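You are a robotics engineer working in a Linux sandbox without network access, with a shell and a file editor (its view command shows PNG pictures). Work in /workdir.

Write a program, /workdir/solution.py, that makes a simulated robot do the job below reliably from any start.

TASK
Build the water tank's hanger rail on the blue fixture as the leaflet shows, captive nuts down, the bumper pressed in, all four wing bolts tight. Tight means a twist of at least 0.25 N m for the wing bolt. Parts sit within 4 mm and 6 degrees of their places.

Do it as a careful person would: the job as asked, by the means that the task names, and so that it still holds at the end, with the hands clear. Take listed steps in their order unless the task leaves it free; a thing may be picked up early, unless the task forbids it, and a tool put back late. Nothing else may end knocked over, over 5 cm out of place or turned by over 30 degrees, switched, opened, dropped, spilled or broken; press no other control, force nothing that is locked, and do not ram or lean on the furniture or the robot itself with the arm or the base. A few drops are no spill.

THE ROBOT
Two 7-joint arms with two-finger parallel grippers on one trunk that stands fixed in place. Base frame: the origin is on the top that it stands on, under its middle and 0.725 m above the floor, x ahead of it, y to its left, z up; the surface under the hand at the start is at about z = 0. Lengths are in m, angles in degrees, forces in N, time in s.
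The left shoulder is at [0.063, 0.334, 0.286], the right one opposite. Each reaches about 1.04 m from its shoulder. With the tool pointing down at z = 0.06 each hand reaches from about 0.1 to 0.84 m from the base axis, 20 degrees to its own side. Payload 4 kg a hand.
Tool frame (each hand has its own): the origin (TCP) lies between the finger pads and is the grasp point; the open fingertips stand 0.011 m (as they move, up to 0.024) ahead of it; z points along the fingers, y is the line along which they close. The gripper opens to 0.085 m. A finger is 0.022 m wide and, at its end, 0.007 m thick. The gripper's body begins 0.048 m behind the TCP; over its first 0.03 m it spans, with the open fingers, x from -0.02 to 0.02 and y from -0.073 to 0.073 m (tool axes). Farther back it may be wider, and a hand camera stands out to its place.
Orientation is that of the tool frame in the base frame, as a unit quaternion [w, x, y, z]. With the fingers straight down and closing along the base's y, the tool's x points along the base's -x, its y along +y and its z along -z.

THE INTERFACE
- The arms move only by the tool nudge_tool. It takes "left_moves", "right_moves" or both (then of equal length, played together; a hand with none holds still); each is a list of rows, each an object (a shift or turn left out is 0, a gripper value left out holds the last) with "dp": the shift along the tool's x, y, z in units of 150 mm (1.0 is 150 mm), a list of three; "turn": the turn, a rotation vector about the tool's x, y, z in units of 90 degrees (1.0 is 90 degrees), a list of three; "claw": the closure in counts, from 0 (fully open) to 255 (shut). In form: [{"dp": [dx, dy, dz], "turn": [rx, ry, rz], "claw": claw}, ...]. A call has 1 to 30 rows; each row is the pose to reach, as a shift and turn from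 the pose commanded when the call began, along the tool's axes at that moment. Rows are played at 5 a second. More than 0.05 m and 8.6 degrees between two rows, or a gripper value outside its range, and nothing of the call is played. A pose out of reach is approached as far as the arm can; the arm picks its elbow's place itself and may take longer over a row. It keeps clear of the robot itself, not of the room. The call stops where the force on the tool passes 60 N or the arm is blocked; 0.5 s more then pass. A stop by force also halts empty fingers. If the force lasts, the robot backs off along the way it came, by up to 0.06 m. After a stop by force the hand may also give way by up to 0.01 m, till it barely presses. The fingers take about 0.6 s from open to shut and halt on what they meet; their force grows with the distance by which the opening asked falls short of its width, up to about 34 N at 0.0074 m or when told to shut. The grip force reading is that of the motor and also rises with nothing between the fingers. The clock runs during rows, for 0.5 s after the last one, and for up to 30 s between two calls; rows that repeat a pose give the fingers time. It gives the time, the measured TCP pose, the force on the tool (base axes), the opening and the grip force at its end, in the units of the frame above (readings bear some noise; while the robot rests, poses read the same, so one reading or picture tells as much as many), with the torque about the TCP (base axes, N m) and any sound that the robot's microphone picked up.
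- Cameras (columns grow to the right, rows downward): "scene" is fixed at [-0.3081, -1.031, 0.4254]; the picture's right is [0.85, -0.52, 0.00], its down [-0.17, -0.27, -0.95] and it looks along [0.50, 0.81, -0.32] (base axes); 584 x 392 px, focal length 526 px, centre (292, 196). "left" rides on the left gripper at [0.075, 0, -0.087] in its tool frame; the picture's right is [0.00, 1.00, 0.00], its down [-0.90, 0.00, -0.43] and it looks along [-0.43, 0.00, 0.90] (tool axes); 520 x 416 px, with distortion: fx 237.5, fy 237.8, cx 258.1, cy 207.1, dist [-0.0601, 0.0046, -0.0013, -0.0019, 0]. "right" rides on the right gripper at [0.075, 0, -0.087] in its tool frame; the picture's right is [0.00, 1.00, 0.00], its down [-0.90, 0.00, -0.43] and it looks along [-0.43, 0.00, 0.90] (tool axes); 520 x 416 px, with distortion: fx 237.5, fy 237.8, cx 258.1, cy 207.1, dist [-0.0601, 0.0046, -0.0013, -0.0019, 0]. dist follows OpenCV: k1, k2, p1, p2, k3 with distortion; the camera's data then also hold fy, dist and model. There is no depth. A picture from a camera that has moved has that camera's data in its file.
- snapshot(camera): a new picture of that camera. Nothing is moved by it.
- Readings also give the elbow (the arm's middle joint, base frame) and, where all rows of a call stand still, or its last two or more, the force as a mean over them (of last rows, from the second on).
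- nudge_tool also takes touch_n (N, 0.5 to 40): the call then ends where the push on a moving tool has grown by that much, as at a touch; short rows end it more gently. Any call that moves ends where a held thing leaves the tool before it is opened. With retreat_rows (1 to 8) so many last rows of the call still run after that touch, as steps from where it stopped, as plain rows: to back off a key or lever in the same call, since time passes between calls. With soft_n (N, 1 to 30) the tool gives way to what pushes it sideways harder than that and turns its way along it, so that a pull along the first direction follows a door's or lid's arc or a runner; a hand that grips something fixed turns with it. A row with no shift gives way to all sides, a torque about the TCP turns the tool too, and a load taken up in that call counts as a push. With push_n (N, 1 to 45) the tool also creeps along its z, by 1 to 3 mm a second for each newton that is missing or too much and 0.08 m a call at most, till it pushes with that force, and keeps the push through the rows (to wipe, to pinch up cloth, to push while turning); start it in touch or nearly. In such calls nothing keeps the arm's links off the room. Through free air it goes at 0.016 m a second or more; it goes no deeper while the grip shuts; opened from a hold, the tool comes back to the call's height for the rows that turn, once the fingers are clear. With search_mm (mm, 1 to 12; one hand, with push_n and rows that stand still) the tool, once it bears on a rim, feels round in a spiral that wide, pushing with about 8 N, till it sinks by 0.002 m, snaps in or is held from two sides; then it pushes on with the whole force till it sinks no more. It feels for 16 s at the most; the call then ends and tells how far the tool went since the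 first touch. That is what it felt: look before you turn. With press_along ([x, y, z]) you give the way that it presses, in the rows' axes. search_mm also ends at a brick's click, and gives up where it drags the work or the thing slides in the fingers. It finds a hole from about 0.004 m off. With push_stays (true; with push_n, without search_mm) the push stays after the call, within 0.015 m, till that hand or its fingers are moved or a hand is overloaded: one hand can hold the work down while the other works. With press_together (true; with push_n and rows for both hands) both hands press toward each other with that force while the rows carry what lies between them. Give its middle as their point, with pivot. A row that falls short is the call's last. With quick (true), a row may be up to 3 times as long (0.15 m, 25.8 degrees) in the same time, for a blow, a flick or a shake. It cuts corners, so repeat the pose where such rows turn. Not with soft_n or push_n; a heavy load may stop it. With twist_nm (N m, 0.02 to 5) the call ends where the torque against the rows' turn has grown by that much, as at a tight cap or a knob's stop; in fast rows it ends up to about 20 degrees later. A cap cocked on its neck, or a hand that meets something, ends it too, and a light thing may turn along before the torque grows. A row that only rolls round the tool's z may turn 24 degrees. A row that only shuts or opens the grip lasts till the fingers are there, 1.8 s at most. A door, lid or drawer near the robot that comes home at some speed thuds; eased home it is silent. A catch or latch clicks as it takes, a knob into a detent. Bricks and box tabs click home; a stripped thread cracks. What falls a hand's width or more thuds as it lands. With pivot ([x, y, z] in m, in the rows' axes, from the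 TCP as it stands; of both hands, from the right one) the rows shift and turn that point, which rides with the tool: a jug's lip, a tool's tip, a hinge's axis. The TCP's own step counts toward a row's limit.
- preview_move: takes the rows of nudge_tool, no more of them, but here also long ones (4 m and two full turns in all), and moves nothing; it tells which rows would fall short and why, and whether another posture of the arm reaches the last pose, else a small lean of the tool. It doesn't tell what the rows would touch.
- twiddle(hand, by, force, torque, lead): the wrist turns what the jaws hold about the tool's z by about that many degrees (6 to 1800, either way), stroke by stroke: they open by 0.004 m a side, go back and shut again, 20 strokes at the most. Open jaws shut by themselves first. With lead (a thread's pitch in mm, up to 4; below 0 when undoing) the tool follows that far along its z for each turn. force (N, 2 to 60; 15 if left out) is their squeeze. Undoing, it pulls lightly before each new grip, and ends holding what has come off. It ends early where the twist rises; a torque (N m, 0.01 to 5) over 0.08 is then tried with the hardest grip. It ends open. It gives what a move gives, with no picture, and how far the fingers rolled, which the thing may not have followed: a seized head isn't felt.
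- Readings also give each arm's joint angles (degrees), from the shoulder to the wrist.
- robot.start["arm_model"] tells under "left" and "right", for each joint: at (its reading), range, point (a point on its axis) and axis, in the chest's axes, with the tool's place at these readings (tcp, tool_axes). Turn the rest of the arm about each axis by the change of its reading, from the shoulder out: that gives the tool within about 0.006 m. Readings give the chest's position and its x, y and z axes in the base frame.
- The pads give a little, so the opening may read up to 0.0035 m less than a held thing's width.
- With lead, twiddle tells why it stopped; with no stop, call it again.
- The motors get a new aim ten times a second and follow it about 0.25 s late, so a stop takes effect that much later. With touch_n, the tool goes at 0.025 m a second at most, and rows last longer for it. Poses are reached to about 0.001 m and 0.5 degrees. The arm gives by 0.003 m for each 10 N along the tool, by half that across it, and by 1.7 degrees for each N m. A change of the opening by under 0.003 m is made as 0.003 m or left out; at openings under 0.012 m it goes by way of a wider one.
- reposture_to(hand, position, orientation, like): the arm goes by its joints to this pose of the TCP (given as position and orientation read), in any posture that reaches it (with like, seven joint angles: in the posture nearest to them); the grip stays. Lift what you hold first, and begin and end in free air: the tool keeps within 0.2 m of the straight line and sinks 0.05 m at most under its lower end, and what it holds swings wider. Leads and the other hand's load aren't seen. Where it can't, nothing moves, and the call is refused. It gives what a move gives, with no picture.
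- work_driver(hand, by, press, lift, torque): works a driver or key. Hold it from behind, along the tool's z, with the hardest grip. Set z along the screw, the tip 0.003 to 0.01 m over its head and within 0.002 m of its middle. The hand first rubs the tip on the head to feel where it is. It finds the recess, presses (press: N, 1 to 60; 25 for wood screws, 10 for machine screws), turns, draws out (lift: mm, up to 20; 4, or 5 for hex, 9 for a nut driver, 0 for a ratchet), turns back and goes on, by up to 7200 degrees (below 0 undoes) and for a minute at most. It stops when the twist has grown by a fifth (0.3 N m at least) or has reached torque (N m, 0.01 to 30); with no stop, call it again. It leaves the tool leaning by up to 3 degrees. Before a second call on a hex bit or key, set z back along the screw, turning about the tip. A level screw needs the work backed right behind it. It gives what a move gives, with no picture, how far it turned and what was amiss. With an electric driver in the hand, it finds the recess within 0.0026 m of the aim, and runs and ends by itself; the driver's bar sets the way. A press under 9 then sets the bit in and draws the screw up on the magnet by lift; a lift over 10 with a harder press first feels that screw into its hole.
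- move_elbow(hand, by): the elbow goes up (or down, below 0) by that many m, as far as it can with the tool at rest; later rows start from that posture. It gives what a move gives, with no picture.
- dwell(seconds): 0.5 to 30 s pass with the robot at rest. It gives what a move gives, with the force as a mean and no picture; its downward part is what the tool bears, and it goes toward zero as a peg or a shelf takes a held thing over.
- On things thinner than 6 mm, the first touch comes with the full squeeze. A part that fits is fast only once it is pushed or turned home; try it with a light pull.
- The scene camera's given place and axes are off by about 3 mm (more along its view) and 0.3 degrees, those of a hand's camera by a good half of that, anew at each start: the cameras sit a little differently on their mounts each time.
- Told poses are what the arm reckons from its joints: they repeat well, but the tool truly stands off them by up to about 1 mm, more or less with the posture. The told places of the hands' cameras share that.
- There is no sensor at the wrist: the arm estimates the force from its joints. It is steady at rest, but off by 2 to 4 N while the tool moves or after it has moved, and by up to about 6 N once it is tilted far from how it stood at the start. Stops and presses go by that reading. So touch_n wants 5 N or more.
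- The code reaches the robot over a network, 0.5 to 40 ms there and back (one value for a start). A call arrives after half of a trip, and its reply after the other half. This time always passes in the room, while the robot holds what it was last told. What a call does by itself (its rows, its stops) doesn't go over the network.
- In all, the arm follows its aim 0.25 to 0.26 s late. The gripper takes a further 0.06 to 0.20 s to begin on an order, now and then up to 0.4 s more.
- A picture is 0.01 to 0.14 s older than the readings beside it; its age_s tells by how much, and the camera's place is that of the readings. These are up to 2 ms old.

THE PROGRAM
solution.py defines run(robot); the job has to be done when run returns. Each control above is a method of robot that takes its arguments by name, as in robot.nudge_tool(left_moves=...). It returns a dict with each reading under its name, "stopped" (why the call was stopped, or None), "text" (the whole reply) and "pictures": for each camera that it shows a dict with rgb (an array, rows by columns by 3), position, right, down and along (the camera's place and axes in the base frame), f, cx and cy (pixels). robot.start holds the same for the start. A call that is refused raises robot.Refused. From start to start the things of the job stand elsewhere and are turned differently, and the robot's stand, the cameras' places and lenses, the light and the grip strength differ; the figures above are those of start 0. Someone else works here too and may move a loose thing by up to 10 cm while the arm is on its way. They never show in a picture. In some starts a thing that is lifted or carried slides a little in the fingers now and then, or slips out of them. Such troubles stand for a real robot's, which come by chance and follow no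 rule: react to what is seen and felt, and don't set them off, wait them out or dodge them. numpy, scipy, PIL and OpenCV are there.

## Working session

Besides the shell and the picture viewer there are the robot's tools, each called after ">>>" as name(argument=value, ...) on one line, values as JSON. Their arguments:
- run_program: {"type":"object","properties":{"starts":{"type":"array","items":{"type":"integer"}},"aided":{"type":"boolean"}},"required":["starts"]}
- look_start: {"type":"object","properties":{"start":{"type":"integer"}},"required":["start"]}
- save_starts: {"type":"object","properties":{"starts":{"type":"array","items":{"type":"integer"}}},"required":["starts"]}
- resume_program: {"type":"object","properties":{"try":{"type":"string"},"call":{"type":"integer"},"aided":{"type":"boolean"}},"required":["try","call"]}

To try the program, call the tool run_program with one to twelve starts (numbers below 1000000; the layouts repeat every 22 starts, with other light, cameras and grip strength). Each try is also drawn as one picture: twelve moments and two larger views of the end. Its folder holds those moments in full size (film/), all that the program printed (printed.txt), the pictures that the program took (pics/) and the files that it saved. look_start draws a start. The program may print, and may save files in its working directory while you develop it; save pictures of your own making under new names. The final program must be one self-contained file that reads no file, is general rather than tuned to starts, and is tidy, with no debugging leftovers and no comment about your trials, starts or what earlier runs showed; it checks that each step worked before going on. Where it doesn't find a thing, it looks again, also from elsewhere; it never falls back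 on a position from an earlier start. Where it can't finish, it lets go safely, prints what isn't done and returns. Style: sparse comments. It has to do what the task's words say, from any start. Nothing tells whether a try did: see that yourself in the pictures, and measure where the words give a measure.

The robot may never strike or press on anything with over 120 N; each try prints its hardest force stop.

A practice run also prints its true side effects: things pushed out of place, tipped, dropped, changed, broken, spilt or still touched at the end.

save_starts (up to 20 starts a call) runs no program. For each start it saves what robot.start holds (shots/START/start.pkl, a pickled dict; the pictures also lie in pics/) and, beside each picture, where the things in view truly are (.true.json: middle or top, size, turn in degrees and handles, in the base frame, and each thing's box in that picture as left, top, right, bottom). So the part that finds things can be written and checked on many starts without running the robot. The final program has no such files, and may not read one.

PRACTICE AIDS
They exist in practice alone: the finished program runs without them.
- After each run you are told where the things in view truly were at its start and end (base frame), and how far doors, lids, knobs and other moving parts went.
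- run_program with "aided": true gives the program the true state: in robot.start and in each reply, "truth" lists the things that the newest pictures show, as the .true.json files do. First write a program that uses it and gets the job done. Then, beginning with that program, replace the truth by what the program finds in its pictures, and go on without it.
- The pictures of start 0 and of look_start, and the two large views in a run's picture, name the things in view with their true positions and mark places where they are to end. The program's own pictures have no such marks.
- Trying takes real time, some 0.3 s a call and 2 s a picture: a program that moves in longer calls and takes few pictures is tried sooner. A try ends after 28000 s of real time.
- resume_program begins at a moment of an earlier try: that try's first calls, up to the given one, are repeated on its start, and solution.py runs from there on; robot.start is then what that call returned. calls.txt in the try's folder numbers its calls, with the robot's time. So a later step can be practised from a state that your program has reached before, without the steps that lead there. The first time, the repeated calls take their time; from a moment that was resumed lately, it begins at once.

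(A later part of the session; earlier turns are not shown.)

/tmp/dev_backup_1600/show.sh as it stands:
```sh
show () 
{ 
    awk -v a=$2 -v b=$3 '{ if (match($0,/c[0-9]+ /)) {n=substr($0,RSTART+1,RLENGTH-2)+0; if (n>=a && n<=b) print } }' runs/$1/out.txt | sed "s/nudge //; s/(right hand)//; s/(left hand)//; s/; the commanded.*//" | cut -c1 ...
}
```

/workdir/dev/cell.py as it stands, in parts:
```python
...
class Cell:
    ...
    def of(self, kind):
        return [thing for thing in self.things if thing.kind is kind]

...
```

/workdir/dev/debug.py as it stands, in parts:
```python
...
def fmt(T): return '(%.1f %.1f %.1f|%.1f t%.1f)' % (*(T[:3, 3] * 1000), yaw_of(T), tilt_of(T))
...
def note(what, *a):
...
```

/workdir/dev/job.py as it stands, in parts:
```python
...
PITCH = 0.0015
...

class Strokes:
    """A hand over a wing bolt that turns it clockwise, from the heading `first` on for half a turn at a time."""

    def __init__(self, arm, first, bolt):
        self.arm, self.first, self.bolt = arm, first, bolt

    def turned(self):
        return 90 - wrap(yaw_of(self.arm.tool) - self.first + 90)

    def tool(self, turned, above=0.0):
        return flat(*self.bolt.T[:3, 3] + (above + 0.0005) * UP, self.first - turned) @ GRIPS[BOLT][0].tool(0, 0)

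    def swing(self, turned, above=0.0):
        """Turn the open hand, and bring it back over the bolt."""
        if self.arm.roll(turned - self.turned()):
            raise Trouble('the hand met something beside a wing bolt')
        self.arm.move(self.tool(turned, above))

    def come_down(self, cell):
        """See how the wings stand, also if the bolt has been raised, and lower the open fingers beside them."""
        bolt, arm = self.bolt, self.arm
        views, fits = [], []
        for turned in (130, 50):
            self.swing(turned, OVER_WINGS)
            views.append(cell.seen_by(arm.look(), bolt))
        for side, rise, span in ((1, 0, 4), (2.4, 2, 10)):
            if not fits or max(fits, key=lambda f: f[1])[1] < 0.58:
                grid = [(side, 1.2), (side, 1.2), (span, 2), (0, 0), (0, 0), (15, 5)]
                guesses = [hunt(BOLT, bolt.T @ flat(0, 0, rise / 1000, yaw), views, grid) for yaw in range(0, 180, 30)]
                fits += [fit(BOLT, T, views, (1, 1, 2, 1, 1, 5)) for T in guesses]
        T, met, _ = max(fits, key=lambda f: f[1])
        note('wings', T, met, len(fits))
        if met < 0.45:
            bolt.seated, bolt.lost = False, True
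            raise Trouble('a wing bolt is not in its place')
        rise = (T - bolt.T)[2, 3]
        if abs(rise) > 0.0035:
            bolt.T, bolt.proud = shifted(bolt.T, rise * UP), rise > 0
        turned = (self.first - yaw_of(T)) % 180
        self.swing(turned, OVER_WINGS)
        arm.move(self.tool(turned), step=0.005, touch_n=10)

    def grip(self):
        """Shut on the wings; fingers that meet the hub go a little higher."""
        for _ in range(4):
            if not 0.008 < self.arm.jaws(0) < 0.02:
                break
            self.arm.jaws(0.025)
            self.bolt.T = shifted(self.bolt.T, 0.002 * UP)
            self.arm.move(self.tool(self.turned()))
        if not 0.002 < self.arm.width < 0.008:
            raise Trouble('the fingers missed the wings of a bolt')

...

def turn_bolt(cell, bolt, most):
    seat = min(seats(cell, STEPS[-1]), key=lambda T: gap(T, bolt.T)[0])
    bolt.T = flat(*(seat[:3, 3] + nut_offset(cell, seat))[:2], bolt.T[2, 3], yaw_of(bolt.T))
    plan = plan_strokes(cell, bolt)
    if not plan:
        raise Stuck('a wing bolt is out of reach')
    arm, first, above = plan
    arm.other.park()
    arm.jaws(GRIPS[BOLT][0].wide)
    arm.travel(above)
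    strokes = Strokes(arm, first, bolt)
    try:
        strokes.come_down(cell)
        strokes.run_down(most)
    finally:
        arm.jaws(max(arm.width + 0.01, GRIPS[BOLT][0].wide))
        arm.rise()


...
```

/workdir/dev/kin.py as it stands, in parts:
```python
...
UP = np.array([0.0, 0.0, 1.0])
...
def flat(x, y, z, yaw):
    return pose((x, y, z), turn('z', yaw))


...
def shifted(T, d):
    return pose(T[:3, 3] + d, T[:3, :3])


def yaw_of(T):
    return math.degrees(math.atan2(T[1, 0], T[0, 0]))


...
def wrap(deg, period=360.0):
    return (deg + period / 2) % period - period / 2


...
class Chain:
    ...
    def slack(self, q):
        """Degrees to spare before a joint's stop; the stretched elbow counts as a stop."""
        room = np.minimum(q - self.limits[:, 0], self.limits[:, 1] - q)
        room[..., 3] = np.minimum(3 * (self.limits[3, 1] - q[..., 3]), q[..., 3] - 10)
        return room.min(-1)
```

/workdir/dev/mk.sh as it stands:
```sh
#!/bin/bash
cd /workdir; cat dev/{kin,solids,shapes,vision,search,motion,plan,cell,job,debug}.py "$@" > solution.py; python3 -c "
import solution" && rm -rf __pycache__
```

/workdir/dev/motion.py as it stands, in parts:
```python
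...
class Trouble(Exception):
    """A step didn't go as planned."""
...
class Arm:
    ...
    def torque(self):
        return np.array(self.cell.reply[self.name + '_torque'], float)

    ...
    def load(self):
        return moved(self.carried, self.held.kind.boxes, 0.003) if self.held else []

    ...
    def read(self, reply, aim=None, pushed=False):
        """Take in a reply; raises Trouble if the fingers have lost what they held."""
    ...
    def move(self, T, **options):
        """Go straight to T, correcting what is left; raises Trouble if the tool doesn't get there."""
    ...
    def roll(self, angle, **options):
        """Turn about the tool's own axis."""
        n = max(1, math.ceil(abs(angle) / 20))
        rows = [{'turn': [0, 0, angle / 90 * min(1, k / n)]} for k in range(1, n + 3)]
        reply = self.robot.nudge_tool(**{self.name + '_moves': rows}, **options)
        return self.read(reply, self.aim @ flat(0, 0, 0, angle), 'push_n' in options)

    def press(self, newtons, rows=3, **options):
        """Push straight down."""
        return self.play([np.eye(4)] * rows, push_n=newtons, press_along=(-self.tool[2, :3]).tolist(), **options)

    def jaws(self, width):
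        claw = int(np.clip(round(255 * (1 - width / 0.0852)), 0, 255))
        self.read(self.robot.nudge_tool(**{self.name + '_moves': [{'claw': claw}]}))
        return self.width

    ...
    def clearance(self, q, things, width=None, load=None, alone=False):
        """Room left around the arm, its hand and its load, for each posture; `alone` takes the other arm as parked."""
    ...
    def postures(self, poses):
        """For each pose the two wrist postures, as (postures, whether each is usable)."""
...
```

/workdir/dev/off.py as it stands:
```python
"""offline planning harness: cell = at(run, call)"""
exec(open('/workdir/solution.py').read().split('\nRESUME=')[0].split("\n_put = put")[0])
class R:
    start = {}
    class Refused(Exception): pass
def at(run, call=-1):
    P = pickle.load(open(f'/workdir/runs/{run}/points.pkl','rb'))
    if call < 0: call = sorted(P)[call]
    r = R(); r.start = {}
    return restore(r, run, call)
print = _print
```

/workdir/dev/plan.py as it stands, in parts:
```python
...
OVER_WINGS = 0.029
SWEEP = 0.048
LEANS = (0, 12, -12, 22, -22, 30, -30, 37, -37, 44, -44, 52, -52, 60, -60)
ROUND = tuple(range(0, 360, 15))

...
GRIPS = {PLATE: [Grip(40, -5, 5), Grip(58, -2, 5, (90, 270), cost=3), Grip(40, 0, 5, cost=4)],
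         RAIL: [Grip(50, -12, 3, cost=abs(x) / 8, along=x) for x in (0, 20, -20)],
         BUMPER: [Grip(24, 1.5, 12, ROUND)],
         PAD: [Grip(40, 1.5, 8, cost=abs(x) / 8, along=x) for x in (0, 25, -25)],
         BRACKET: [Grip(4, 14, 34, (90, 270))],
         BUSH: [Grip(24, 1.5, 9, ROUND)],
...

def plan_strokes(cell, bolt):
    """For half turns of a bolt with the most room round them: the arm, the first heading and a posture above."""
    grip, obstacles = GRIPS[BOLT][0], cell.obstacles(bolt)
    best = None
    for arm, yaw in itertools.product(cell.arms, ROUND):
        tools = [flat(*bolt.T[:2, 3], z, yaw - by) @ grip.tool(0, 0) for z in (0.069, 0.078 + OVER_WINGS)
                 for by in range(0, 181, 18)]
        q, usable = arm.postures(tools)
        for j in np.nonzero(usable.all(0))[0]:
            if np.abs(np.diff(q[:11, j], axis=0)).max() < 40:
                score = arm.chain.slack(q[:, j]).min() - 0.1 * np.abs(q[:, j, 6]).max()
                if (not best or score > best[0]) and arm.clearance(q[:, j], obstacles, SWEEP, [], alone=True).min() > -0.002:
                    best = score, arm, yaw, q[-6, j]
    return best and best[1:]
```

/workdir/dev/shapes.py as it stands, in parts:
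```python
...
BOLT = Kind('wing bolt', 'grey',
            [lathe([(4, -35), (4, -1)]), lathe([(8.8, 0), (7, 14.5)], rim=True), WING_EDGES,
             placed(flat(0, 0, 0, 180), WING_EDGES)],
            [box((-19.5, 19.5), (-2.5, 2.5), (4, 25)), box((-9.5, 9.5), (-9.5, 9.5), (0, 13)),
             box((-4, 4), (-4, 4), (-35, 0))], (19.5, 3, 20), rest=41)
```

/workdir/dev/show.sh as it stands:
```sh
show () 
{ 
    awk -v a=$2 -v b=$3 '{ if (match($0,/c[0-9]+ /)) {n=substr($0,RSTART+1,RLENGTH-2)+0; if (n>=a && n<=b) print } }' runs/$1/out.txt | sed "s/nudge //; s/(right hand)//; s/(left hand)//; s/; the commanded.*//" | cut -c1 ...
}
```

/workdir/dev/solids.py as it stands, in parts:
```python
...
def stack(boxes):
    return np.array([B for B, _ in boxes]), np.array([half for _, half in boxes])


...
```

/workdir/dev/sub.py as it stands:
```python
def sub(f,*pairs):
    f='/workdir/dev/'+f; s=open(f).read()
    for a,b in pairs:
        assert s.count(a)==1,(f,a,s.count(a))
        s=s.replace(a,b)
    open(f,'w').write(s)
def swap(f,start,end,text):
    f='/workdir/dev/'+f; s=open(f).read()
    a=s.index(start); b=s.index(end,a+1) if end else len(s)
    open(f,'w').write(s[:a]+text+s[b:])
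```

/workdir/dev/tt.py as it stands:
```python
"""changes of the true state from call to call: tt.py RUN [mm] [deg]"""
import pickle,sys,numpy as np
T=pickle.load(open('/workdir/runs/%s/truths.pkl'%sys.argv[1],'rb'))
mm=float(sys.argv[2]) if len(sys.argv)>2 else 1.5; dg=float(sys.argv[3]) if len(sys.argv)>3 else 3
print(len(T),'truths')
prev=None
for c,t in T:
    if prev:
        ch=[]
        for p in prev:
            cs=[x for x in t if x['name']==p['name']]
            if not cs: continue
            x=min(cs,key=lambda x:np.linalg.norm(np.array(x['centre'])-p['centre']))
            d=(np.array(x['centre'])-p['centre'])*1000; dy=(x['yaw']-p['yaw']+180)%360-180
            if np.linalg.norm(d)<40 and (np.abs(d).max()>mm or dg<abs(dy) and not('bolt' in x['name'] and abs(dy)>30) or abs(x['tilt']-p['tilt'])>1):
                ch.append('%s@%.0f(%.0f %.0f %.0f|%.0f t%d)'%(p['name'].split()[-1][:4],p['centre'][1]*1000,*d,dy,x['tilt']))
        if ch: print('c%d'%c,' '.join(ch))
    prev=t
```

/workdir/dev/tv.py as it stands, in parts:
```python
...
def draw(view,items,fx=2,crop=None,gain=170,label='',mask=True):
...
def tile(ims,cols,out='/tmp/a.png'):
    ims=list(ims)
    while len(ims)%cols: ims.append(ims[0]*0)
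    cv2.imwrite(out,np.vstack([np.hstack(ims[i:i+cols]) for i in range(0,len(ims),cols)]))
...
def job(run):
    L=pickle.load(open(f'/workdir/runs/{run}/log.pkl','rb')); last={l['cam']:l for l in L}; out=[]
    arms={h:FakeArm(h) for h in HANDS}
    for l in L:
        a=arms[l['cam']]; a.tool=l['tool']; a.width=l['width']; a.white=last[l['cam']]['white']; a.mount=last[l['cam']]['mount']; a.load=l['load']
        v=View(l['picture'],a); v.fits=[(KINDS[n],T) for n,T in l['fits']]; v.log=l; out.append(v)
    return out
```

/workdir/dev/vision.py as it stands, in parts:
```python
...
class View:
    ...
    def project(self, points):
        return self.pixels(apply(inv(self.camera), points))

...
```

```bash
cd /workdir; . dev/show.sh; show 050_start121 541 551 150 | cut -c1-130;  show 050_start121 572 578 150 | cut -c1-130; grep -n "def tip_ahead" -A22 dev/solids.py
```

```text
  c541 t1015 l  p[210.5, -140.2, 116.8] f[-1.0, 2.0, 1.0] m[-0.3, -0.55, -0.16] w48.3 g0  
  c542 t1016 l  p[210.5, -140.3, 117.0] f[-1.0, 2.0, 1.0] m[-0.31, -0.56, -0.14] w48.3 g0  
  c543 t1017 l  p[210.5, -140.3, 116.9] f[-1.0, 2.0, 1.0] m[-0.29, -0.57, -0.14] w9.2 g0  
  c544 t1022 l {'twist_nm': 0.35} p[210.8, -139.9, 117.1] f[-1.0, 0.0, -2.0] m[-0.32, -0.42, 0.01] w10.0 g1  
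  c545 t1023 l  p[210.8, -139.9, 117.1] f[-1.0, 1.0, -2.0] m[-0.32, -0.41, -0.02] w47.5 g0  
  c546 t1026 l  p[210.6, -139.7, 116.6] f[0.0, 1.0, 1.0] m[-0.08, -0.2, -0.1] w47.5 g0  
  c547 t1027 l  p[210.7, -139.8, 115.4] f[0.0, 0.0, 1.0] m[-0.18, -0.24, -0.09] w47.5 g0  
  c548 t1028 l  p[210.7, -139.9, 115.5] f[0.0, 0.0, 1.0] m[-0.18, -0.23, -0.09] w47.5 g0  
  c549 t1029 l  p[210.8, -139.9, 115.6] f[0.0, 1.0, 0.0] m[-0.13, -0.33, 0.08] w9.7 g0  
  c550 t1032 l {'twist_nm': 0.35} p[210.5, -140.1, 116.2] f[0.0, 3.0, -1.0] m[-0.51, -0.35, -0.1] w10.0 g0  
  c551 t1033 l  p[210.5, -140.1, 116.2] f[0.0, 3.0, -1.0] m[-0.51, -0.35, -0.11] w48.1 g0  
  c572 t1067 l  p[210.0, -139.8, 112.6] f[0.0, 2.0, -0.0] m[-0.26, -0.31, -0.25] w48.3 g0  
  c573 t1068 l  p[210.2, -139.8, 112.8] f[0.0, 2.0, -1.0] m[-0.24, -0.32, -0.24] w48.3 g0  
* [c574 p5] T (210.7 -139.9 69.9|-164.9 t0.0) truth-est[0.3 -0.1 0.1 y12 t0]
  c575 t1069 l  p[210.2, -139.8, 112.8] f[0.0, 2.0, -1.0] m[-0.26, -0.33, -0.24] w48.3 g0  
  c576 t1070 l  p[210.2, -139.6, 112.8] f[1.0, 2.0, -0.0] m[-0.25, -0.16, -0.06] w8.9 g0  
  c577 t1074 l {'twist_nm': 0.35} p[210.5, -139.5, 113.3] f[0.0, 1.0, -1.0] m[-0.08, -0.24, -0.08] w9.2 g1  
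  c578 t1074 l  p[210.4, -139.7, 112.0] f[0.0, -0.0, -2.0] m[-0.06, -0.22, -0.14] w48.1 g0  
51:def tip_ahead(width):
52-    """How far the fingertips stand ahead of the TCP at this opening."""
53-    return math.sqrt(0.05715 ** 2 - (width / 2 - 0.0052) ** 2) - 0.0323
54-
55-
56-def finger_boxes(width):
57-    """Pad ends, pads, knuckles, links and palm in the tool frame."""
58-    w, t = 500 * width, 1000 * tip_ahead(width)
59-    spans = [(11, w, w + 7.5, t - 7, t), (11, w, w + 13.5, t - 38, t - 6),
60-             (15, w + 1, w + 32, -50, t - 37), (19.5, min(w, 8), w + 14, -60, t - 39)]
61-    out = [box((-x, x), (s * y0, s * y1), (z0, z1)) for x, y0, y1, z0, z1 in spans for s in (1, -1)]
62-    return out + [box((-20, 20), (-max(68, w + 32), max(68, w + 32)), (-100, -48))]
63-
64-
65-CAMERA = pose((0.075, 0, -0.087), turn('y', -25.5) @ turn('z', 90))
66-HAND_BODY = [(CAMERA @ pose((0, 0, -0.013)), np.array([0.016, 0.016, 0.012])),
67-             box((36, 68), (-6, 6), (-128, -104)), box((30, 83), (-47, 47), (-166, -142)),
68-             box((-56, -28), (-16, 16), (-123, -82)), box((-32, 32), (-32, 32), (-150, -100))]
69-POLE = [box((-95, 78), (-28, 28), (70, 118)), box((-50, 50), (-50, 50), (0, 75)),
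70-        (pose((-0.085, 0, 0.46), turn('y', -13.5)), np.array([0.022, 0.022, 0.37])),
71-        box((-230, -70), (-100, 100), (720, 980))]
72-
73-
```

```bash
cd /workdir; cat > /tmp/v1.py <<'E'
exec(open('/workdir/dev/tv.py').read())
V=job('046_start121')
ims=[]
for p in (5,6,9,10):
    v=V[p]
    ims.append(draw(v,[],4,(v.project(np.array([0.21,-0.21,0.03])),170,120),label=str(p),mask=False))
tile(ims,2)
E
python3 /tmp/v1.py
```

```text
(no output)
```

View /tmp/a.png

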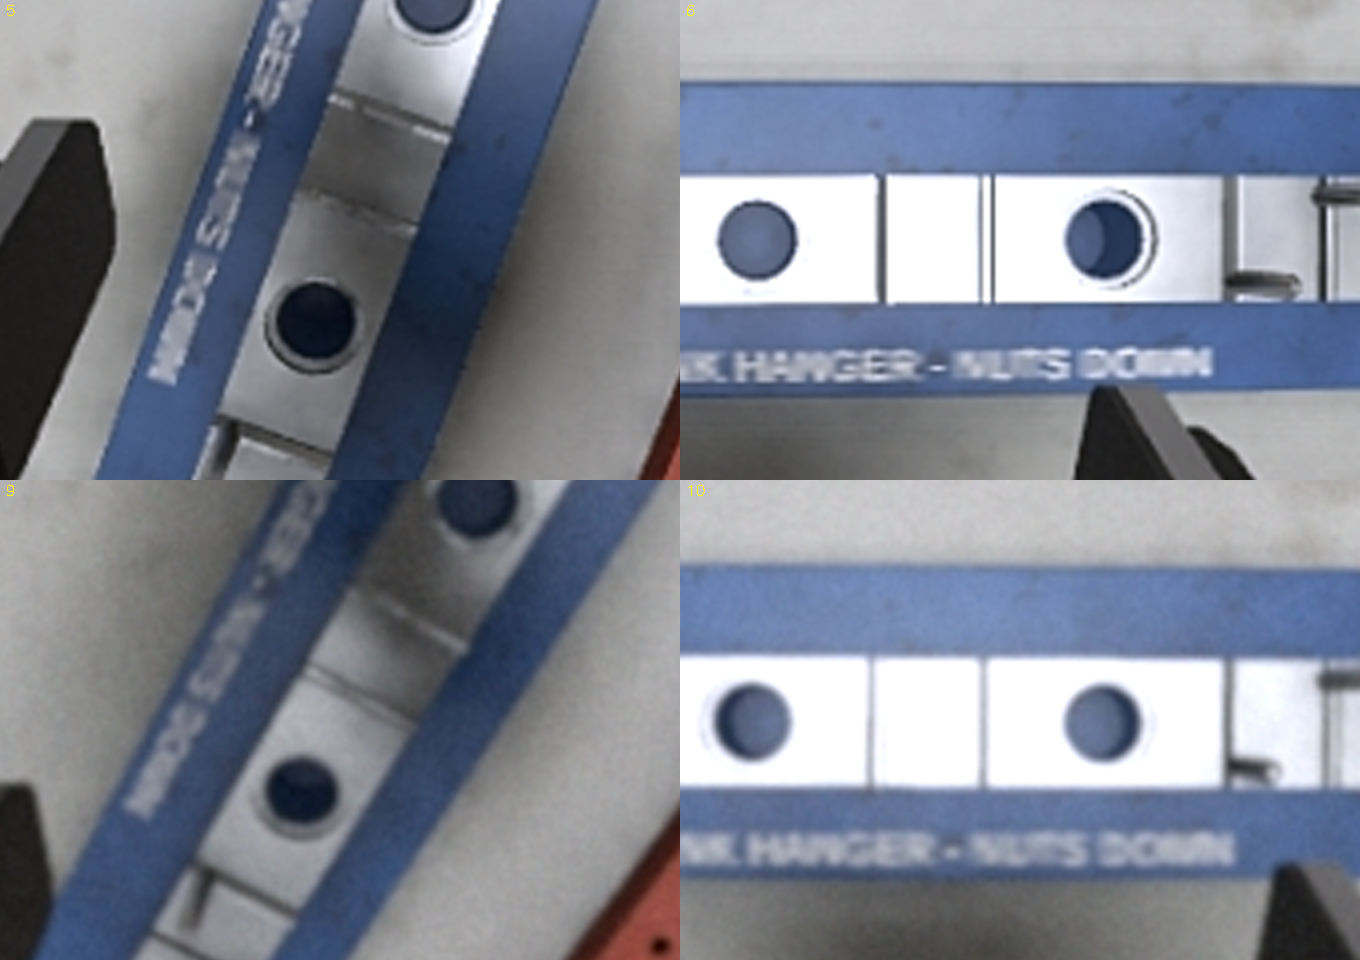

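```bash
cd /workdir/dev; cp job.py /tmp/job_firm.py; python3 - <<'E'
exec(open('/workdir/dev/sub.py').read())
sub('plan.py',('SWEEP = 0.048\n','SWEEP = 0.048\nSLOT, PLAY = 0.014, 23\n'),
('''                 for by in range(0, 181, 18)]''','''                 for by in np.linspace(0, 190 + PLAY, 11)]'''))
swap('job.py','class Strokes:','    def come_down(self, cell):','''class Strokes:
    """A hand over a wing bolt that turns it clockwise, from the heading `first` on for half a turn at a time.

    The fingers stay SLOT apart and take the wings along after PLAY degrees, so that they don't rock the stack.
    """

    def __init__(self, arm, first, bolt):
        self.arm, self.first, self.bolt = arm, first, bolt

    def turned(self):
        return 100 - wrap(yaw_of(self.arm.tool) - self.first + 100)

    def tool(self, turned, above=0.0):
        x, y, z = self.bolt.T[:3, 3]
        return flat(x, y, max(z, 0.069) + above + 0.0015, self.first - turned) @ GRIPS[BOLT][0].tool(0, 0)

    def swing(self, turned, above=0.0):
        """Turn the open hand, and bring it back over the bolt."""
        if self.arm.roll(turned - self.turned()):
            raise Trouble('the hand met something beside a wing bolt')
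        self.arm.move(self.tool(turned, above))

''')
swap('job.py','    def grip(self):','def turn_bolt(cell, bolt, most):','''    def wiggle(self):
        """Grip the wings and feel round, so that the bolt finds its nut and the nut its nest."""
        arm, height = self.arm, self.arm.tool[2, 3]
        if 0.002 < arm.jaws(0) < 0.008:
            arm.press(10, search_mm=3)
            self.bolt.T = shifted(self.bolt.T, min(0, arm.tool[2, 3] - height + 0.001) * UP)
        arm.jaws(GRIPS[BOLT][0].wide)
        arm.move(self.tool(self.turned()))

    def resists(self):
        """Turn on in small steps; tells whether the wings take the full twist or pry the fingers apart."""
        for _ in range(4):
            twist = self.arm.torque[2]
            note('twist', twist, self.arm.width, self.arm.tool, self.bolt.T)
            if twist > (0.3 if self.arm.width > SLOT + 0.005 else 0.5):
                return True
            if twist < 0.15 and self.arm.width < SLOT + 0.002:
                break
            self.arm.roll(5)
        return False

    def run_down(self, most):
        """Turn the wings till they resist, or by about `most` degrees."""
        bolt, arm = self.bolt, self.arm
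        if bolt.proud:
            self.wiggle()
        wings, bolt.proud = self.turned(), False
        for _ in range(24):
            if bolt.T[2, 3] < 0.066:
                break
            arm.jaws(SLOT)
            stopped = arm.roll(180 + PLAY - self.turned(), twist_nm=0.35)
            by = max(0, self.turned() - PLAY - wings)
            wings, most = wings + by, most - by
            bolt.T = flat(*bolt.T[:3, 3] - PITCH * by / 360 * UP, self.first - wings)
            if stopped:
                arm.roll(5)
            if most < 0 or stopped and self.resists():
                return
            if wings > 170:
                arm.jaws(SWEEP)
                wings -= 180
                self.swing(wings)
        raise Trouble('a wing bolt turns without getting tight')


''')
E
cat > x1.py <<'E'
RESUME=('046_start121',490)
E
./mk.sh dev/x1.py; python3 - <<'E'
exec(open('/workdir/dev/off.py').read())
import glob,time
for run in ('046_start121','046_start124','046_start122','046_start137'):
    P=pickle.load(open(f'/workdir/runs/{run}/points.pkl','rb'))
    for c in sorted(P):
        cell=at(run,c)
        if sum(b.seated for b in cell.of(BOLT))==4: break
    for b in cell.of(BOLT):
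        p=plan_strokes(cell,b); print(run,c,fmt(b.T),p and (p[0].name,p[1],np.round(p[2])))
print(cell.arms[0].chain.__dict__.keys())
E
```

```text
046_start121 490 (210.0 -49.9 78.0|105.0 t0.0) ('left', 45, array([ 68.,  25.,   0., 108.,   0.,  48.,  -7.]))
046_start121 490 (210.1 -139.9 78.0|165.0 t0.0) ('left', 30, array([72., 34.,  0., 91.,  0., 55.,  4.]))
046_start121 490 (210.2 -229.9 78.0|-150.0 t0.0) ('left', 45, array([ 75.,  44.,   0.,  70.,   0.,  66., -13.]))
046_start121 490 (210.2 -319.9 78.0|-180.0 t0.0) None
046_start124 508 (209.8 79.6 78.0|59.9 t0.0) ('right', 180, array([ 70.,  28.,   0., 102.,  -0.,  50.,   4.]))
046_start124 508 (210.2 349.6 78.0|-30.1 t0.0) None
046_start124 508 (210.0 169.6 78.0|74.9 t0.0) ('right', 180, array([73., 37.,  0., 85., -0., 58.,  0.]))
046_start124 508 (210.1 259.6 78.0|74.9 t0.0) None
046_start122 725 (209.8 80.2 78.0|30.0 t0.0) ('right', 180, array([ 70.,  28.,   0., 102.,  -0.,  50.,   4.]))
046_start122 725 (209.7 350.2 78.0|-30.0 t0.0) None
046_start122 725 (209.8 170.2 78.0|135.0 t0.0) ('right', 180, array([73., 37.,  0., 84., -0., 58.,  0.]))
046_start122 725 (209.7 260.2 78.0|90.0 t0.0) None
046_start137 481 (209.3 -50.3 78.0|-135.0 t0.0) ('left', 45, array([ 68.,  25.,   0., 108.,  -0.,  48.,  -7.]))
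046_start137 481 (209.2 -230.3 78.0|-150.0 t0.0) ('left', 45, array([ 75.,  44.,  -0.,  70.,  -0.,  66., -13.]))
046_start137 481 (209.2 -140.3 78.0|165.0 t0.0) ('left', 30, array([72., 34.,  0., 91., -0., 55.,  4.]))
046_start137 481 (209.1 -320.3 78.0|75.0 t0.0) None
dict_keys(['axis', 'point', 'tool', 'limits', 'shoulder', 'upper', 'fore', 'hand'])
```

```bash
cd /workdir/dev; python3 - <<'E'
exec(open('/workdir/dev/off.py').read())
cell=at('046_start124',508)
print(cell.arms[0].chain.limits.T)
for bolt in cell.of(BOLT):
  print(fmt(bolt.T))
  grip, obstacles = GRIPS[BOLT][0], cell.obstacles(bolt)
  for arm in cell.arms:
    tools=[flat(*bolt.T[:2,3],0.069,yaw)@grip.tool(0,0) for yaw in ROUND]
    q,u=arm.postures(tools)
    for j in (0,1):
        c=arm.clearance(q[:,j],obstacles,SWEEP,[],alone=True)
        if u[:,j].any(): print(' ',arm.name,j,' '.join('%d:%s'%(y,'%.0f/%.0f'%(cc*1000,qq[6]) if uu else '-') for y,cc,uu,qq in zip(ROUND,c,u[:,j],q[:,j])))
E
```

```text
[[-175. -126. -175.    2. -175. -117. -175.]
 [ 175.  126.  175.  145.  175.  117.  175.]]
(209.8 79.6 78.0|59.9 t0.0)
  left 0 0:4/-59 15:3/-74 30:4/-89 45:7/-104 60:15/-119 75:17/-134 90:17/-149 105:17/-164 120:- 135:7/166 150:4/151 165:3/136 180:4/121 195:3/106 210:4/91 225:7/76 240:15/61 255:17/46 270:17/31 285:17/16 300:15/1 315:7/-14 330:4/-29 345:3/-44
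  right 0 0:4/-70 15:3/-55 30:4/-40 45:7/-25 60:15/-10 75:17/5 90:17/20 105:17/35 120:15/50 135:7/65 150:4/80 165:3/95 180:4/110 195:3/125 210:4/140 225:7/155 240:- 255:- 270:17/-160 285:17/-145 300:15/-130 315:7/-115 330:4/-100 345:3/-85
(210.2 349.6 78.0|-30.1 t0.0)
  right 0 0:4/-77 15:3/-62 30:4/-47 45:7/-32 60:15/-17 75:13/-2 90:15/13 105:15/28 120:7/43 135:-13/58 150:-30/73 165:-29/88 180:-22/103 195:-22/118 210:-29/133 225:-30/148 240:-13/163 255:- 270:15/-167 285:15/-152 300:13/-137 315:7/-122 330:4/-107 345:3/-92
(210.0 169.6 78.0|74.9 t0.0)
  left 0 0:4/-47 15:3/-62 30:4/-77 45:7/-92 60:15/-107 75:17/-122 90:17/-137 105:17/-152 120:15/-167 135:- 150:4/163 165:3/148 180:4/133 195:3/118 210:4/103 225:7/88 240:15/73 255:17/58 270:17/43 285:17/28 300:15/13 315:7/-2 330:4/-17 345:3/-32
  right 0 0:4/-73 15:3/-58 30:4/-43 45:7/-28 60:15/-13 75:17/2 90:17/17 105:17/32 120:15/47 135:7/62 150:4/77 165:3/92 180:4/107 195:3/122 210:4/137 225:7/152 240:15/167 255:- 270:17/-163 285:17/-148 300:15/-133 315:7/-118 330:4/-103 345:3/-88
(210.1 259.6 78.0|74.9 t0.0)
  right 0 0:4/-76 15:3/-61 30:4/-46 45:7/-31 60:15/-16 75:17/-1 90:17/14 105:-4/29 120:-17/44 135:-13/59 150:-7/74 165:-9/89 180:-16/104 195:-14/119 210:3/134 225:7/149 240:15/164 255:- 270:17/-166 285:17/-151 300:15/-136 315:7/-121 330:4/-106 345:3/-91
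```

```bash
cd /workdir/dev; python3 - <<'E'
exec(open('/workdir/dev/sub.py').read())
s=open('plan.py').read()
a=s.index('def plan_strokes'); b=s.index('    return best and best[1:]\n')+len('    return best and best[1:]\n')
s=s[:a]+'''def plan_strokes(cell, bolt):
    """For long clockwise strokes over a bolt: the arm, its first heading, how far it can turn, a posture above."""
    yaws, obstacles, choices = np.arange(360, 0, -3), cell.obstacles(bolt), []
    tools = [flat(*bolt.T[:2, 3], z, yaw) @ GRIPS[BOLT][0].tool(0, 0) for z in (0.08 + OVER_WINGS, 0.07) for yaw in yaws]
    for arm in cell.arms:
        postures, usable = arm.postures(tools)
        for q, free in zip(postures.swapaxes(0, 1), usable.T):
            if free.any():
                free[free] = arm.clearance(q[free], obstacles, SWEEP, [], alone=True) > -0.002
            for k, yaw in enumerate(yaws):
                window = (k + np.arange(75)) % len(yaws)
                count = np.append(free.reshape(2, -1).all(0)[window], False).argmin()
                if count > 61:
                    score = count + arm.chain.slack(q[window[:count]]).min() / 15
                    choices.append((score, arm, yaw, 3 * (count - 1), q[window[43]]))
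    return choices and max(choices, key=lambda choice: choice[0])[1:]
'''+s[b:]
open('plan.py','w').write(s)
sub('job.py',('''    def __init__(self, arm, first, bolt):
        self.arm, self.first, self.bolt = arm, first, bolt
''','''    def __init__(self, arm, first, span, bolt):
        self.arm, self.first, self.span, self.bolt = arm, first, span, bolt
'''),
('''        for _ in range(4):
            twist = self.arm.torque[2]
''','''        for _ in range(5):
            twist = self.arm.torque[2]
'''),
('''            if twist < 0.15 and self.arm.width < SLOT + 0.002:
                break''','''            if twist < 0.15 and self.arm.width < SLOT + 0.002 or self.turned() > self.span - 3:
                break'''),
('''        wings, bolt.proud = self.turned(), False
''','''        wings, end, bolt.proud = self.turned(), min(self.span, 180 + PLAY), False
'''),
('arm.roll(180 + PLAY - self.turned(), twist_nm=0.35)','arm.roll(end - self.turned(), twist_nm=0.35)'),
('''            if stopped:
                arm.roll(5)
''','''            if stopped:
                arm.roll(4)
'''),
('''            if wings > 170:
                arm.jaws(SWEEP)
                wings -= 180
                self.swing(wings)
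''','''            if self.turned() > end - 8:
                arm.jaws(SWEEP)
                wings -= 180
                self.swing(max(wings, 0))
'''),
('    arm, first, above = plan\n','    arm, first, span, above = plan\n'),('Strokes(arm, first, bolt)','Strokes(arm, first, span, bolt)'))
E
./mk.sh dev/x1.py; python3 - <<'E'
exec(open('/workdir/dev/off.py').read())
import glob,time
for run in ('046_start121','046_start124','046_start137','044_start117','044_start120'):
    P=pickle.load(open(f'/workdir/runs/{run}/points.pkl','rb'))
    for c in sorted(P):
        cell=at(run,c)
        if sum(b.seated for b in cell.of(BOLT))==4: break
    for b in cell.of(BOLT):
        t=time.time(); p=plan_strokes(cell,b); print(run,fmt(b.T),p and (p[0].name,p[1],p[2],np.round(p[3])),'%.1f'%(time.time()-t))
E
```

```text
046_start121 (210.0 -49.9 78.0|105.0 t0.0) ('left', np.int64(42), np.int64(222), array([ 68.,  25.,   0., 107.,   0.,  48.,  19.])) 0.4
046_start121 (210.1 -139.9 78.0|165.0 t0.0) ('left', np.int64(39), np.int64(222), array([72., 34.,  0., 91.,  0., 56., 18.])) 0.3
046_start121 (210.2 -229.9 78.0|-150.0 t0.0) ('left', np.int64(93), np.int64(201), array([ 75.,  44.,   0.,  70.,   0.,  66., -39.])) 0.2
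046_start121 (210.2 -319.9 78.0|-180.0 t0.0) ('left', np.int64(90), np.int64(204), array([ 77.,  58.,   0.,  41.,   0.,  81., -38.])) 0.2
046_start124 (209.8 79.6 78.0|59.9 t0.0) ('right', np.int64(180), np.int64(222), array([ 70.,  27.,   0., 102.,  -0.,  50., -19.])) 0.3
046_start124 (210.2 349.6 78.0|-30.1 t0.0) ('right', np.int64(126), np.int64(216), array([ 77.,  65.,  -0.,  26.,  -0.,  89., -80.])) 0.2
046_start124 (210.0 169.6 78.0|74.9 t0.0) ('right', np.int64(183), np.int64(222), array([ 73.,  37.,   0.,  84.,  -0.,  59., -19.])) 0.3
046_start124 (210.1 259.6 78.0|74.9 t0.0) ('right', np.int64(102), np.int64(195), array([  76.,   48.,   -0.,   62.,   -0.,   70., -103.])) 0.2
046_start137 (209.3 -50.3 78.0|-135.0 t0.0) ('left', np.int64(42), np.int64(222), array([ 68.,  25.,   0., 107.,  -0.,  48.,  19.])) 0.3
046_start137 (209.2 -230.3 78.0|-150.0 t0.0) ('left', np.int64(93), np.int64(198), array([ 75.,  44.,  -0.,  70.,  -0.,  66., -39.])) 0.2
046_start137 (209.2 -140.3 78.0|165.0 t0.0) ('left', np.int64(39), np.int64(222), array([72., 34.,  0., 91., -0., 56., 18.])) 0.3
046_start137 (209.1 -320.3 78.0|75.0 t0.0) ('left', np.int64(90), np.int64(204), array([ 77.,  58.,  -0.,  41.,  -0.,  81., -38.])) 0.2
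044_start117 (210.3 169.7 78.0|15.0 t0.0) ('right', np.int64(189), np.int64(222), array([ 73.,  37.,   0.,  84.,   0.,  59., -13.])) 0.3
044_start117 (210.3 79.7 78.0|60.0 t0.0) ('right', np.int64(180), np.int64(222), array([ 70.,  27.,   0., 102.,  -0.,  50., -19.])) 0.3
044_start117 (210.3 349.7 78.0|-30.0 t0.0) ('right', np.int64(126), np.int64(216), array([ 77.,  65.,   0.,  26.,   0.,  89., -80.])) 0.2
044_start117 (210.3 259.7 78.0|45.0 t0.0) ('right', np.int64(102), np.int64(195), array([  76.,   48.,    0.,   62.,    0.,   70., -103.])) 0.2
044_start120 (209.5 -139.7 78.0|135.0 t0.0) ('left', np.int64(39), np.int64(222), array([72., 34.,  0., 91., -0., 56., 18.])) 0.3
044_start120 (209.5 -49.7 78.0|135.0 t0.0) ('left', np.int64(42), np.int64(222), array([ 68.,  24.,   0., 107.,  -0.,  48.,  19.])) 0.3
044_start120 (209.5 -229.7 78.0|150.0 t0.0) ('left', np.int64(93), np.int64(201), array([ 75.,  44.,  -0.,  70.,  -0.,  66., -39.])) 0.2
044_start120 (209.4 -319.7 78.0|135.0 t0.0) ('left', np.int64(90), np.int64(204), array([ 77.,  58.,  -0.,  41.,  -0.,  81., -38.])) 0.2
```

>>> resume_program(try="046_start121", call=490, aided=true)

```text
start 121: the program ran to its end; ended at 1607 s after 368 calls; force stops 0; side effects: none; picture: runs/051_start121/film.png
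truly, at the start (base frame, m): welded anchor plate middle [0.136, 0.169, 0.021], turned -67.0 degrees; welded anchor plate middle [0.171, 0.086, 0.021], turned -67.0 degrees; welded anchor plate middle [0.209, 0.2, 0.021], turned -67.0 degrees; welded anchor plate middle [0.245, 0.118, 0.021], turned -67.0 degrees; channel rail middle [0.345, -0.151, 0.009], turned -91.0 degrees; rubber pad middle [0.347, 0.122, 0.004], turned -87.0 degrees; strap bracket middle [0.341, -0.441, 0.017], turned -92.0 degrees; rubber pad middle [0.441, 0.151, 0.004], turned -88.0 degrees; strap bracket middle [0.411, -0.501, 0.017], turned -94.0 degrees; flanged bush middle [0.164, -0.455, 0.03], turned -128.0 degrees; flanged bush middle [0.131, -0.497, 0.03], turned -128.0 degrees; flanged bush middle [0.097, -0.54, 0.03], turned -128.0 degrees; flanged bush middle [0.064, -0.582, 0.03], turned -128.0 degrees; wing bolt middle [0.213, -0.493, 0.036], turned -128.0 degrees; wing bolt middle [0.18, -0.535, 0.036], turned -128.0 degrees; wing bolt middle [0.146, -0.578, 0.036], turned -128.0 degrees
truly, at the end (base frame, m): channel rail middle [0.21, -0.185, 0.04], turned -90.0 degrees; rubber pad middle [0.21, -0.094, 0.053], turned -91.0 degrees; strap bracket middle [0.21, -0.275, 0.074], turned -90.0 degrees; rubber pad middle [0.21, -0.275, 0.053], turned -90.0 degrees; strap bracket middle [0.21, -0.094, 0.074], turned -90.0 degrees; flanged bush middle [0.211, -0.32, 0.06], turned -138.0 degrees; flanged bush middle [0.21, -0.23, 0.06], turned -66.0 degrees; flanged bush middle [0.21, -0.14, 0.06], turned -77.0 degrees; wing bolt middle [0.21, -0.32, 0.064], turned -38.0 degrees; wing bolt middle [0.21, -0.23, 0.064], turned -6.0 degrees; wing bolt middle [0.21, -0.14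, 0.064], turned -39.0 degrees; rubber bumper middle [0.21, -0.185, 0.054], turned 72.0 degrees; parts board middle [0.138, -0.537, 0.015], turned -128.0 degrees; carton of tank straps middle [0.565, 0.225, 0.05], turned -92.0 degrees; parts board middle [0.33, -0.657, 0.008], turned -78.0 degrees; parts board middle [0.19, 0.143, 0.012], turned -67.0 degrees
[]
```

```bash
cd /workdir; grep "^\*\|STOP\|heard" runs/051_start121/out.txt | cut -c1-150; python3 dev/tt.py 051_start121 1.5 2.5 | grep -v "^c[0-9]* bolt@[-0-9]*([^)]*)$" | cut -c1-260
```

```text
* checkpoint 490
* [c499 p1] wings (210.3 -50.5 79.3|104.3 t0.5) 0.5895 12
* checkpoint 516
* [c525 p3] wings (210.5 -320.8 78.8|-179.9 t0.4) 0.5568 12
* checkpoint 542
* [c551 p5] wings (210.3 -140.4 78.7|165.1 t0.4) 0.6440 6
  c616 t1165 nudge l {'twist_nm': 0.35} p[211.2, -140.9, 111.1] f[-2.0, 0.0, 1.0] m[-0.22, -0.33, 0.16] w13.5 g8 STOP stopped in row 7 (left hand): th
  c617 t1166 nudge l  p[210.9, -140.7, 111.3] f[-2.0, 1.0, 0.0] m[-0.33, -0.25, 0.18] w15.7 g3 STOP stopped in row 3 (left hand): the held thing left 
* [c617 p5] twist 0.1800 0.0157 (210.9 -140.7 111.3|-63.2 t179.7) (210.7 -139.9 68.9|-35.9 t0.0)
* [c618 p5] twist 0.6000 0.0165 (211.1 -140.9 111.3|-66.9 t179.8) (210.7 -139.9 68.9|-35.9 t0.0)
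* checkpoint 620
* [c628 p7] wings (209.7 -230.4 80.3|-149.6 t0.3) 0.5210 12
  c693 t1308 nudge l {'twist_nm': 0.35} p[211.6, -229.5, 109.5] f[0.0, 2.0, -1.0] m[-0.21, -0.01, 0.17] w10.8 g3 STOP stopped in row 7 (left hand): th
* [c694 p7] twist 0.0900 0.0127 (211.1 -229.4 109.5|-8.5 t179.6) (210.7 -230.0 69.0|18.4 t0.0)
  c696 t1311 nudge l {'twist_nm': 0.35} p[209.2, -229.8, 109.5] f[0.0, 2.0, 1.0] m[-0.54, -0.02, 0.04] w11.1 g5 STOP stopped in row 2 (left hand): the
* [c697 p7] twist 0.1200 0.0132 (209.7 -229.9 109.5|-22.7 t179.5) (210.7 -230.0 68.9|4.6 t0.0)
  c699 t1314 nudge l {'twist_nm': 0.35} p[210.7, -230.0, 109.7] f[1.0, 0.0, -1.0] m[-0.41, -0.29, 0.26] w14.0 g14 STOP stopped in row 2 (left hand): t
  c700 t1315 nudge l  p[210.3, -230.1, 109.6] f[-1.0, -2.0, -1.0] m[0.08, -0.33, 0.43] w15.9 g17 STOP stopped in row 3 (left hand): the held thing lef
* [c700 p7] twist 0.4300 0.0159 (210.3 -230.1 109.6|-33.5 t179.5) (210.7 -230.0 68.8|-6.2 t0.0)
* [c701 p7] twist 0.6400 0.0175 (210.7 -230.2 109.6|-37.3 t179.6) (210.7 -230.0 68.8|-6.2 t0.0)
* checkpoint 703
* [c711 p9] wings (209.5 -49.6 76.3|-137.9 t0.6) 0.6229 6
  c767 t1439 nudge l {'twist_nm': 0.35} p[211.6, -49.4, 111.4] f[-1.0, 1.0, -0.0] m[-0.38, -0.34, -0.15] w11.9 g0 STOP stopped in row 11 (left hand): 
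* [c768 p9] twist -0.0900 0.0140 (210.5 -49.4 111.6|-133.1 t179.8) (210.2 -49.6 68.9|-105.9 t0.0)
  c770 t1442 nudge l {'twist_nm': 0.35} p[211.1, -48.9, 112.3] f[-1.0, 1.0, 0.0] m[-0.32, -0.27, 0.44] w17.5 g19 STOP stopped in row 3 (left hand): th
* [c771 p9] twist 0.6200 0.0192 (211.2 -48.8 112.2|-156.7 t179.5) (210.2 -49.6 68.8|-130.3 t0.0)
* checkpoint 773
* [c784 p11] wings (210.2 -320.8 76.6|-86.4 t0.5) 0.6457 6
  c839 t1577 nudge l {'twist_nm': 0.35} p[211.8, -320.7, 111.2] f[-0.0, -0.0, -1.0] m[-0.06, -0.15, 0.25] w13.5 g9 STOP stopped in row 9 (left hand): 
  c840 t1578 nudge l  p[210.9, -320.4, 111.2] f[-2.0, 1.0, -0.0] m[-0.4, -0.32, -0.04] w14.9 g0 STOP stopped in row 3 (left hand): the held thing left
* [c840 p11] twist -0.0400 0.0149 (210.9 -320.4 111.2|-51.4 t180.0) (210.8 -320.2 68.9|-24.2 t0.0)
  c842 t1579 nudge l {'twist_nm': 0.35} p[211.0, -320.7, 111.2] f[-1.0, -1.0, -0.0] m[0.17, -0.36, 0.25] w14.0 g11 STOP stopped in row 2 (left hand): 
* [c843 p11] twist 0.3400 0.0157 (210.4 -320.2 110.8|-63.6 t179.7) (210.8 -320.2 68.8|-37.0 t0.0)
* [c844 p11] twist 0.5100 0.0175 (210.8 -320.5 110.7|-68.1 t179.8) (210.8 -320.2 68.8|-37.0 t0.0)
* checkpoint 846
* [c852 p11] proud -0.0008
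368 truths
c576 bush@-230(1 0 0|-6 t0) bush@-49(0 -1 4|39 t3) bolt@-320(-1 0 0|3 t0)
c606 bush@-230(-2 0 0|12 t0) bush@-50(1 0 -4|1 t0)
c616 bush@-230(0 0 0|-3 t0) bush@-140(0 0 -1|-3 t0) bolt@-140(-2 0 0|-76 t0)
```

```bash
cd /workdir; . dev/show.sh; show 051_start121 570 578 150 | cut -c1-130;  show 051_start121 604 607 150 | cut -c1-130; python3 dev/tt.py 051_start121 0.5 0.5 | grep -v "^c[0-9]* bolt@[-0-9]*([^)]*)$" | cut -c1-200 | head -40
```

```text
  c570 t1066 l  p[211.0, -140.2, 117.3] f[-0.0, 1.0, 0.0] m[-0.12, -0.23, -0.08] w14.3 g0  
  c571 t1070 l {'twist_nm': 0.35} p[210.7, -139.4, 118.6] f[-0.0, 2.0, 1.0] m[-0.23, -0.2, -0.04] w14.3 g0  
  c572 t1071 l  p[210.7, -139.4, 117.4] f[0.0, 1.0, 0.0] m[-0.13, -0.23, -0.07] w48.3 g0  
  c573 t1074 l  p[210.4, -139.9, 117.5] f[-0.0, 3.0, 0.0] m[-0.53, -0.24, -0.07] w48.3 g0  
  c574 t1075 l  p[210.4, -140.1, 116.7] f[-0.0, 2.0, 0.0] m[-0.34, -0.2, 0.08] w48.3 g0  
  c575 t1076 l  p[210.4, -140.1, 116.6] f[-0.0, 2.0, 0.0] m[-0.34, -0.18, 0.09] w13.5 g0  
  c576 t1080 l {'twist_nm': 0.35} p[210.7, -138.9, 117.4] f[-3.0, 2.0, 1.0] m[-0.25, -0.22, 0.15] w14.0 g1  
  c577 t1081 l  p[210.2, -140.1, 117.5] f[-2.0, 0.0, -0.0] m[-0.09, -0.56, -0.11] w48.1 g0  
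  c578 t1084 l  p[210.7, -139.9, 117.2] f[-0.0, 2.0, -0.0] m[-0.44, -0.38, -0.18] w48.1 g0  
  c604 t1140 l  p[210.3, -139.8, 111.9] f[-0.0, 0.0, 0.0] m[-0.12, -0.27, -0.2] w48.1 g0  
  c605 t1141 l  p[210.3, -139.7, 111.9] f[-0.0, 0.0, 0.0] m[-0.11, -0.28, -0.18] w14.0 g0  
  c606 t1146 l {'twist_nm': 0.35} p[210.2, -140.2, 112.7] f[-1.0, 2.0, 1.0] m[-0.18, -0.56, 0.0] w14.3 g2  
  c607 t1147 l  p[210.1, -140.2, 112.6] f[-1.0, 2.0, -1.0] m[-0.2, -0.56, -0.01] w48.3 g0  
368 truths
c530 rail@-185(1 0 0|0 t0) bush@-321(0 1 0|0 t0) bolt@-320(1 0 0|-89 t0) bump@-185(1 0 0|0 t0)
c535 rail@-185(-1 0 0|0 t0) bolt@-320(0 0 -1|-180 t0) bump@-185(-1 0 0|0 t0)
c540 rail@-185(1 0 0|0 t0) bolt@-320(0 0 -1|-179 t0) bump@-185(1 0 0|0 t0)
c576 pad@-95(1 0 0|-1 t0) brac@-275(1 0 0|0 t0) pad@-275(1 -1 0|0 t0) bush@-320(-1 0 0|0 t0) bush@-230(1 0 0|-6 t0) bush@-49(0 -1 4|39 t3) bush@-140(0 1 0|1 t0) bolt@-320(-1 0 0|3 t0) bolt@-230(0 0 0|
c586 pad@-276(0 1 0|0 t0) bush@-50(0 0 0|-1 t3) bolt@-139(0 0 -1|-179 t0)
c601 pad@-275(0 -1 0|0 t0)
c606 rail@-185(0 -1 0|0 t0) pad@-95(-1 0 0|0 t0) brac@-275(-1 0 0|1 t0) pad@-276(-1 1 0|2 t0) brac@-94(0 -1 0|0 t0) bush@-320(1 0 0|-2 t0) bush@-230(-2 0 0|12 t0) bush@-50(1 0 -4|1 t0) bush@-139(0 -1 
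c616 rail@-186(-1 1 0|0 t0) pad@-95(0 1 0|0 t0) brac@-275(-1 0 0|-2 t0) pad@-275(0 1 0|-2 t0) brac@-95(0 1 0|0 t0) bush@-320(-1 0 0|-1 t0) bush@-230(0 0 0|-3 t0) bush@-50(0 0 -1|-2 t0) bush@-140(0 0 -
c617 brac@-275(0 0 0|1 t0) pad@-274(0 -1 0|0 t0)
c618 brac@-275(0 0 0|-1 t0) bolt@-140(0 0 0|-2 t0)
c633 brac@-275(1 0 0|1 t0) bush@-230(0 0 0|1 t0) bolt@-230(1 0 -1|-114 t0) bolt@-140(0 0 0|1 t0)
c638 bush@-230(1 0 0|0 t0)
c653 bolt@-230(0 0 -1|-179 t0) bolt@-140(1 0 0|0 t0)
c693 brac@-275(-1 0 0|-1 t0) bush@-320(0 0 -1|0 t0) bush@-230(-1 0 -1|-1 t0) bolt@-230(-1 0 0|-84 t0) bolt@-140(-1 0 0|0 t0)
c741 brac@-275(0 0 0|1 t0) bush@-50(-1 0 0|0 t0) bolt@-50(0 0 -1|-176 t0)
c746 bush@-50(1 0 0|0 t0)
c751 brac@-275(0 0 0|-1 t0) bolt@-50(0 0 -1|178 t0)
c767 brac@-275(0 0 0|1 t0)
c770 brac@-275(0 0 0|-1 t0) bolt@-50(0 0 0|-1 t0)
c799 brac@-275(0 0 0|1 t0)
c800 brac@-275(1 0 0|0 t0) bush@-230(1 0 0|1 t0) bush@-50(-1 0 0|0 t0) bolt@-320(1 0 0|-2 t0) bolt@-230(1 0 0|0 t0) bolt@-50(0 0 0|1 t0)
c819 bush@-320(1 0 0|0 t0) bolt@-320(-1 0 0|179 t0)
c829 bush@-50(0 0 0|1 t0) bolt@-320(0 0 -1|-179 t0) bolt@-230(0 0 0|1 t0)
c834 brac@-275(1 0 0|0 t0) pad@-275(1 0 0|0 t0) bolt@-320(1 0 -1|179 t0) bolt@-140(1 0 0|0 t0)
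c839 brac@-275(-1 0 0|0 t0) pad@-275(-1 0 0|0 t0) bush@-50(0 0 0|-1 t0) bolt@-320(-1 0 0|-115 t0)
c840 bolt@-320(0 0 0|-2 t0) bolt@-230(0 0 0|-1 t0)
```

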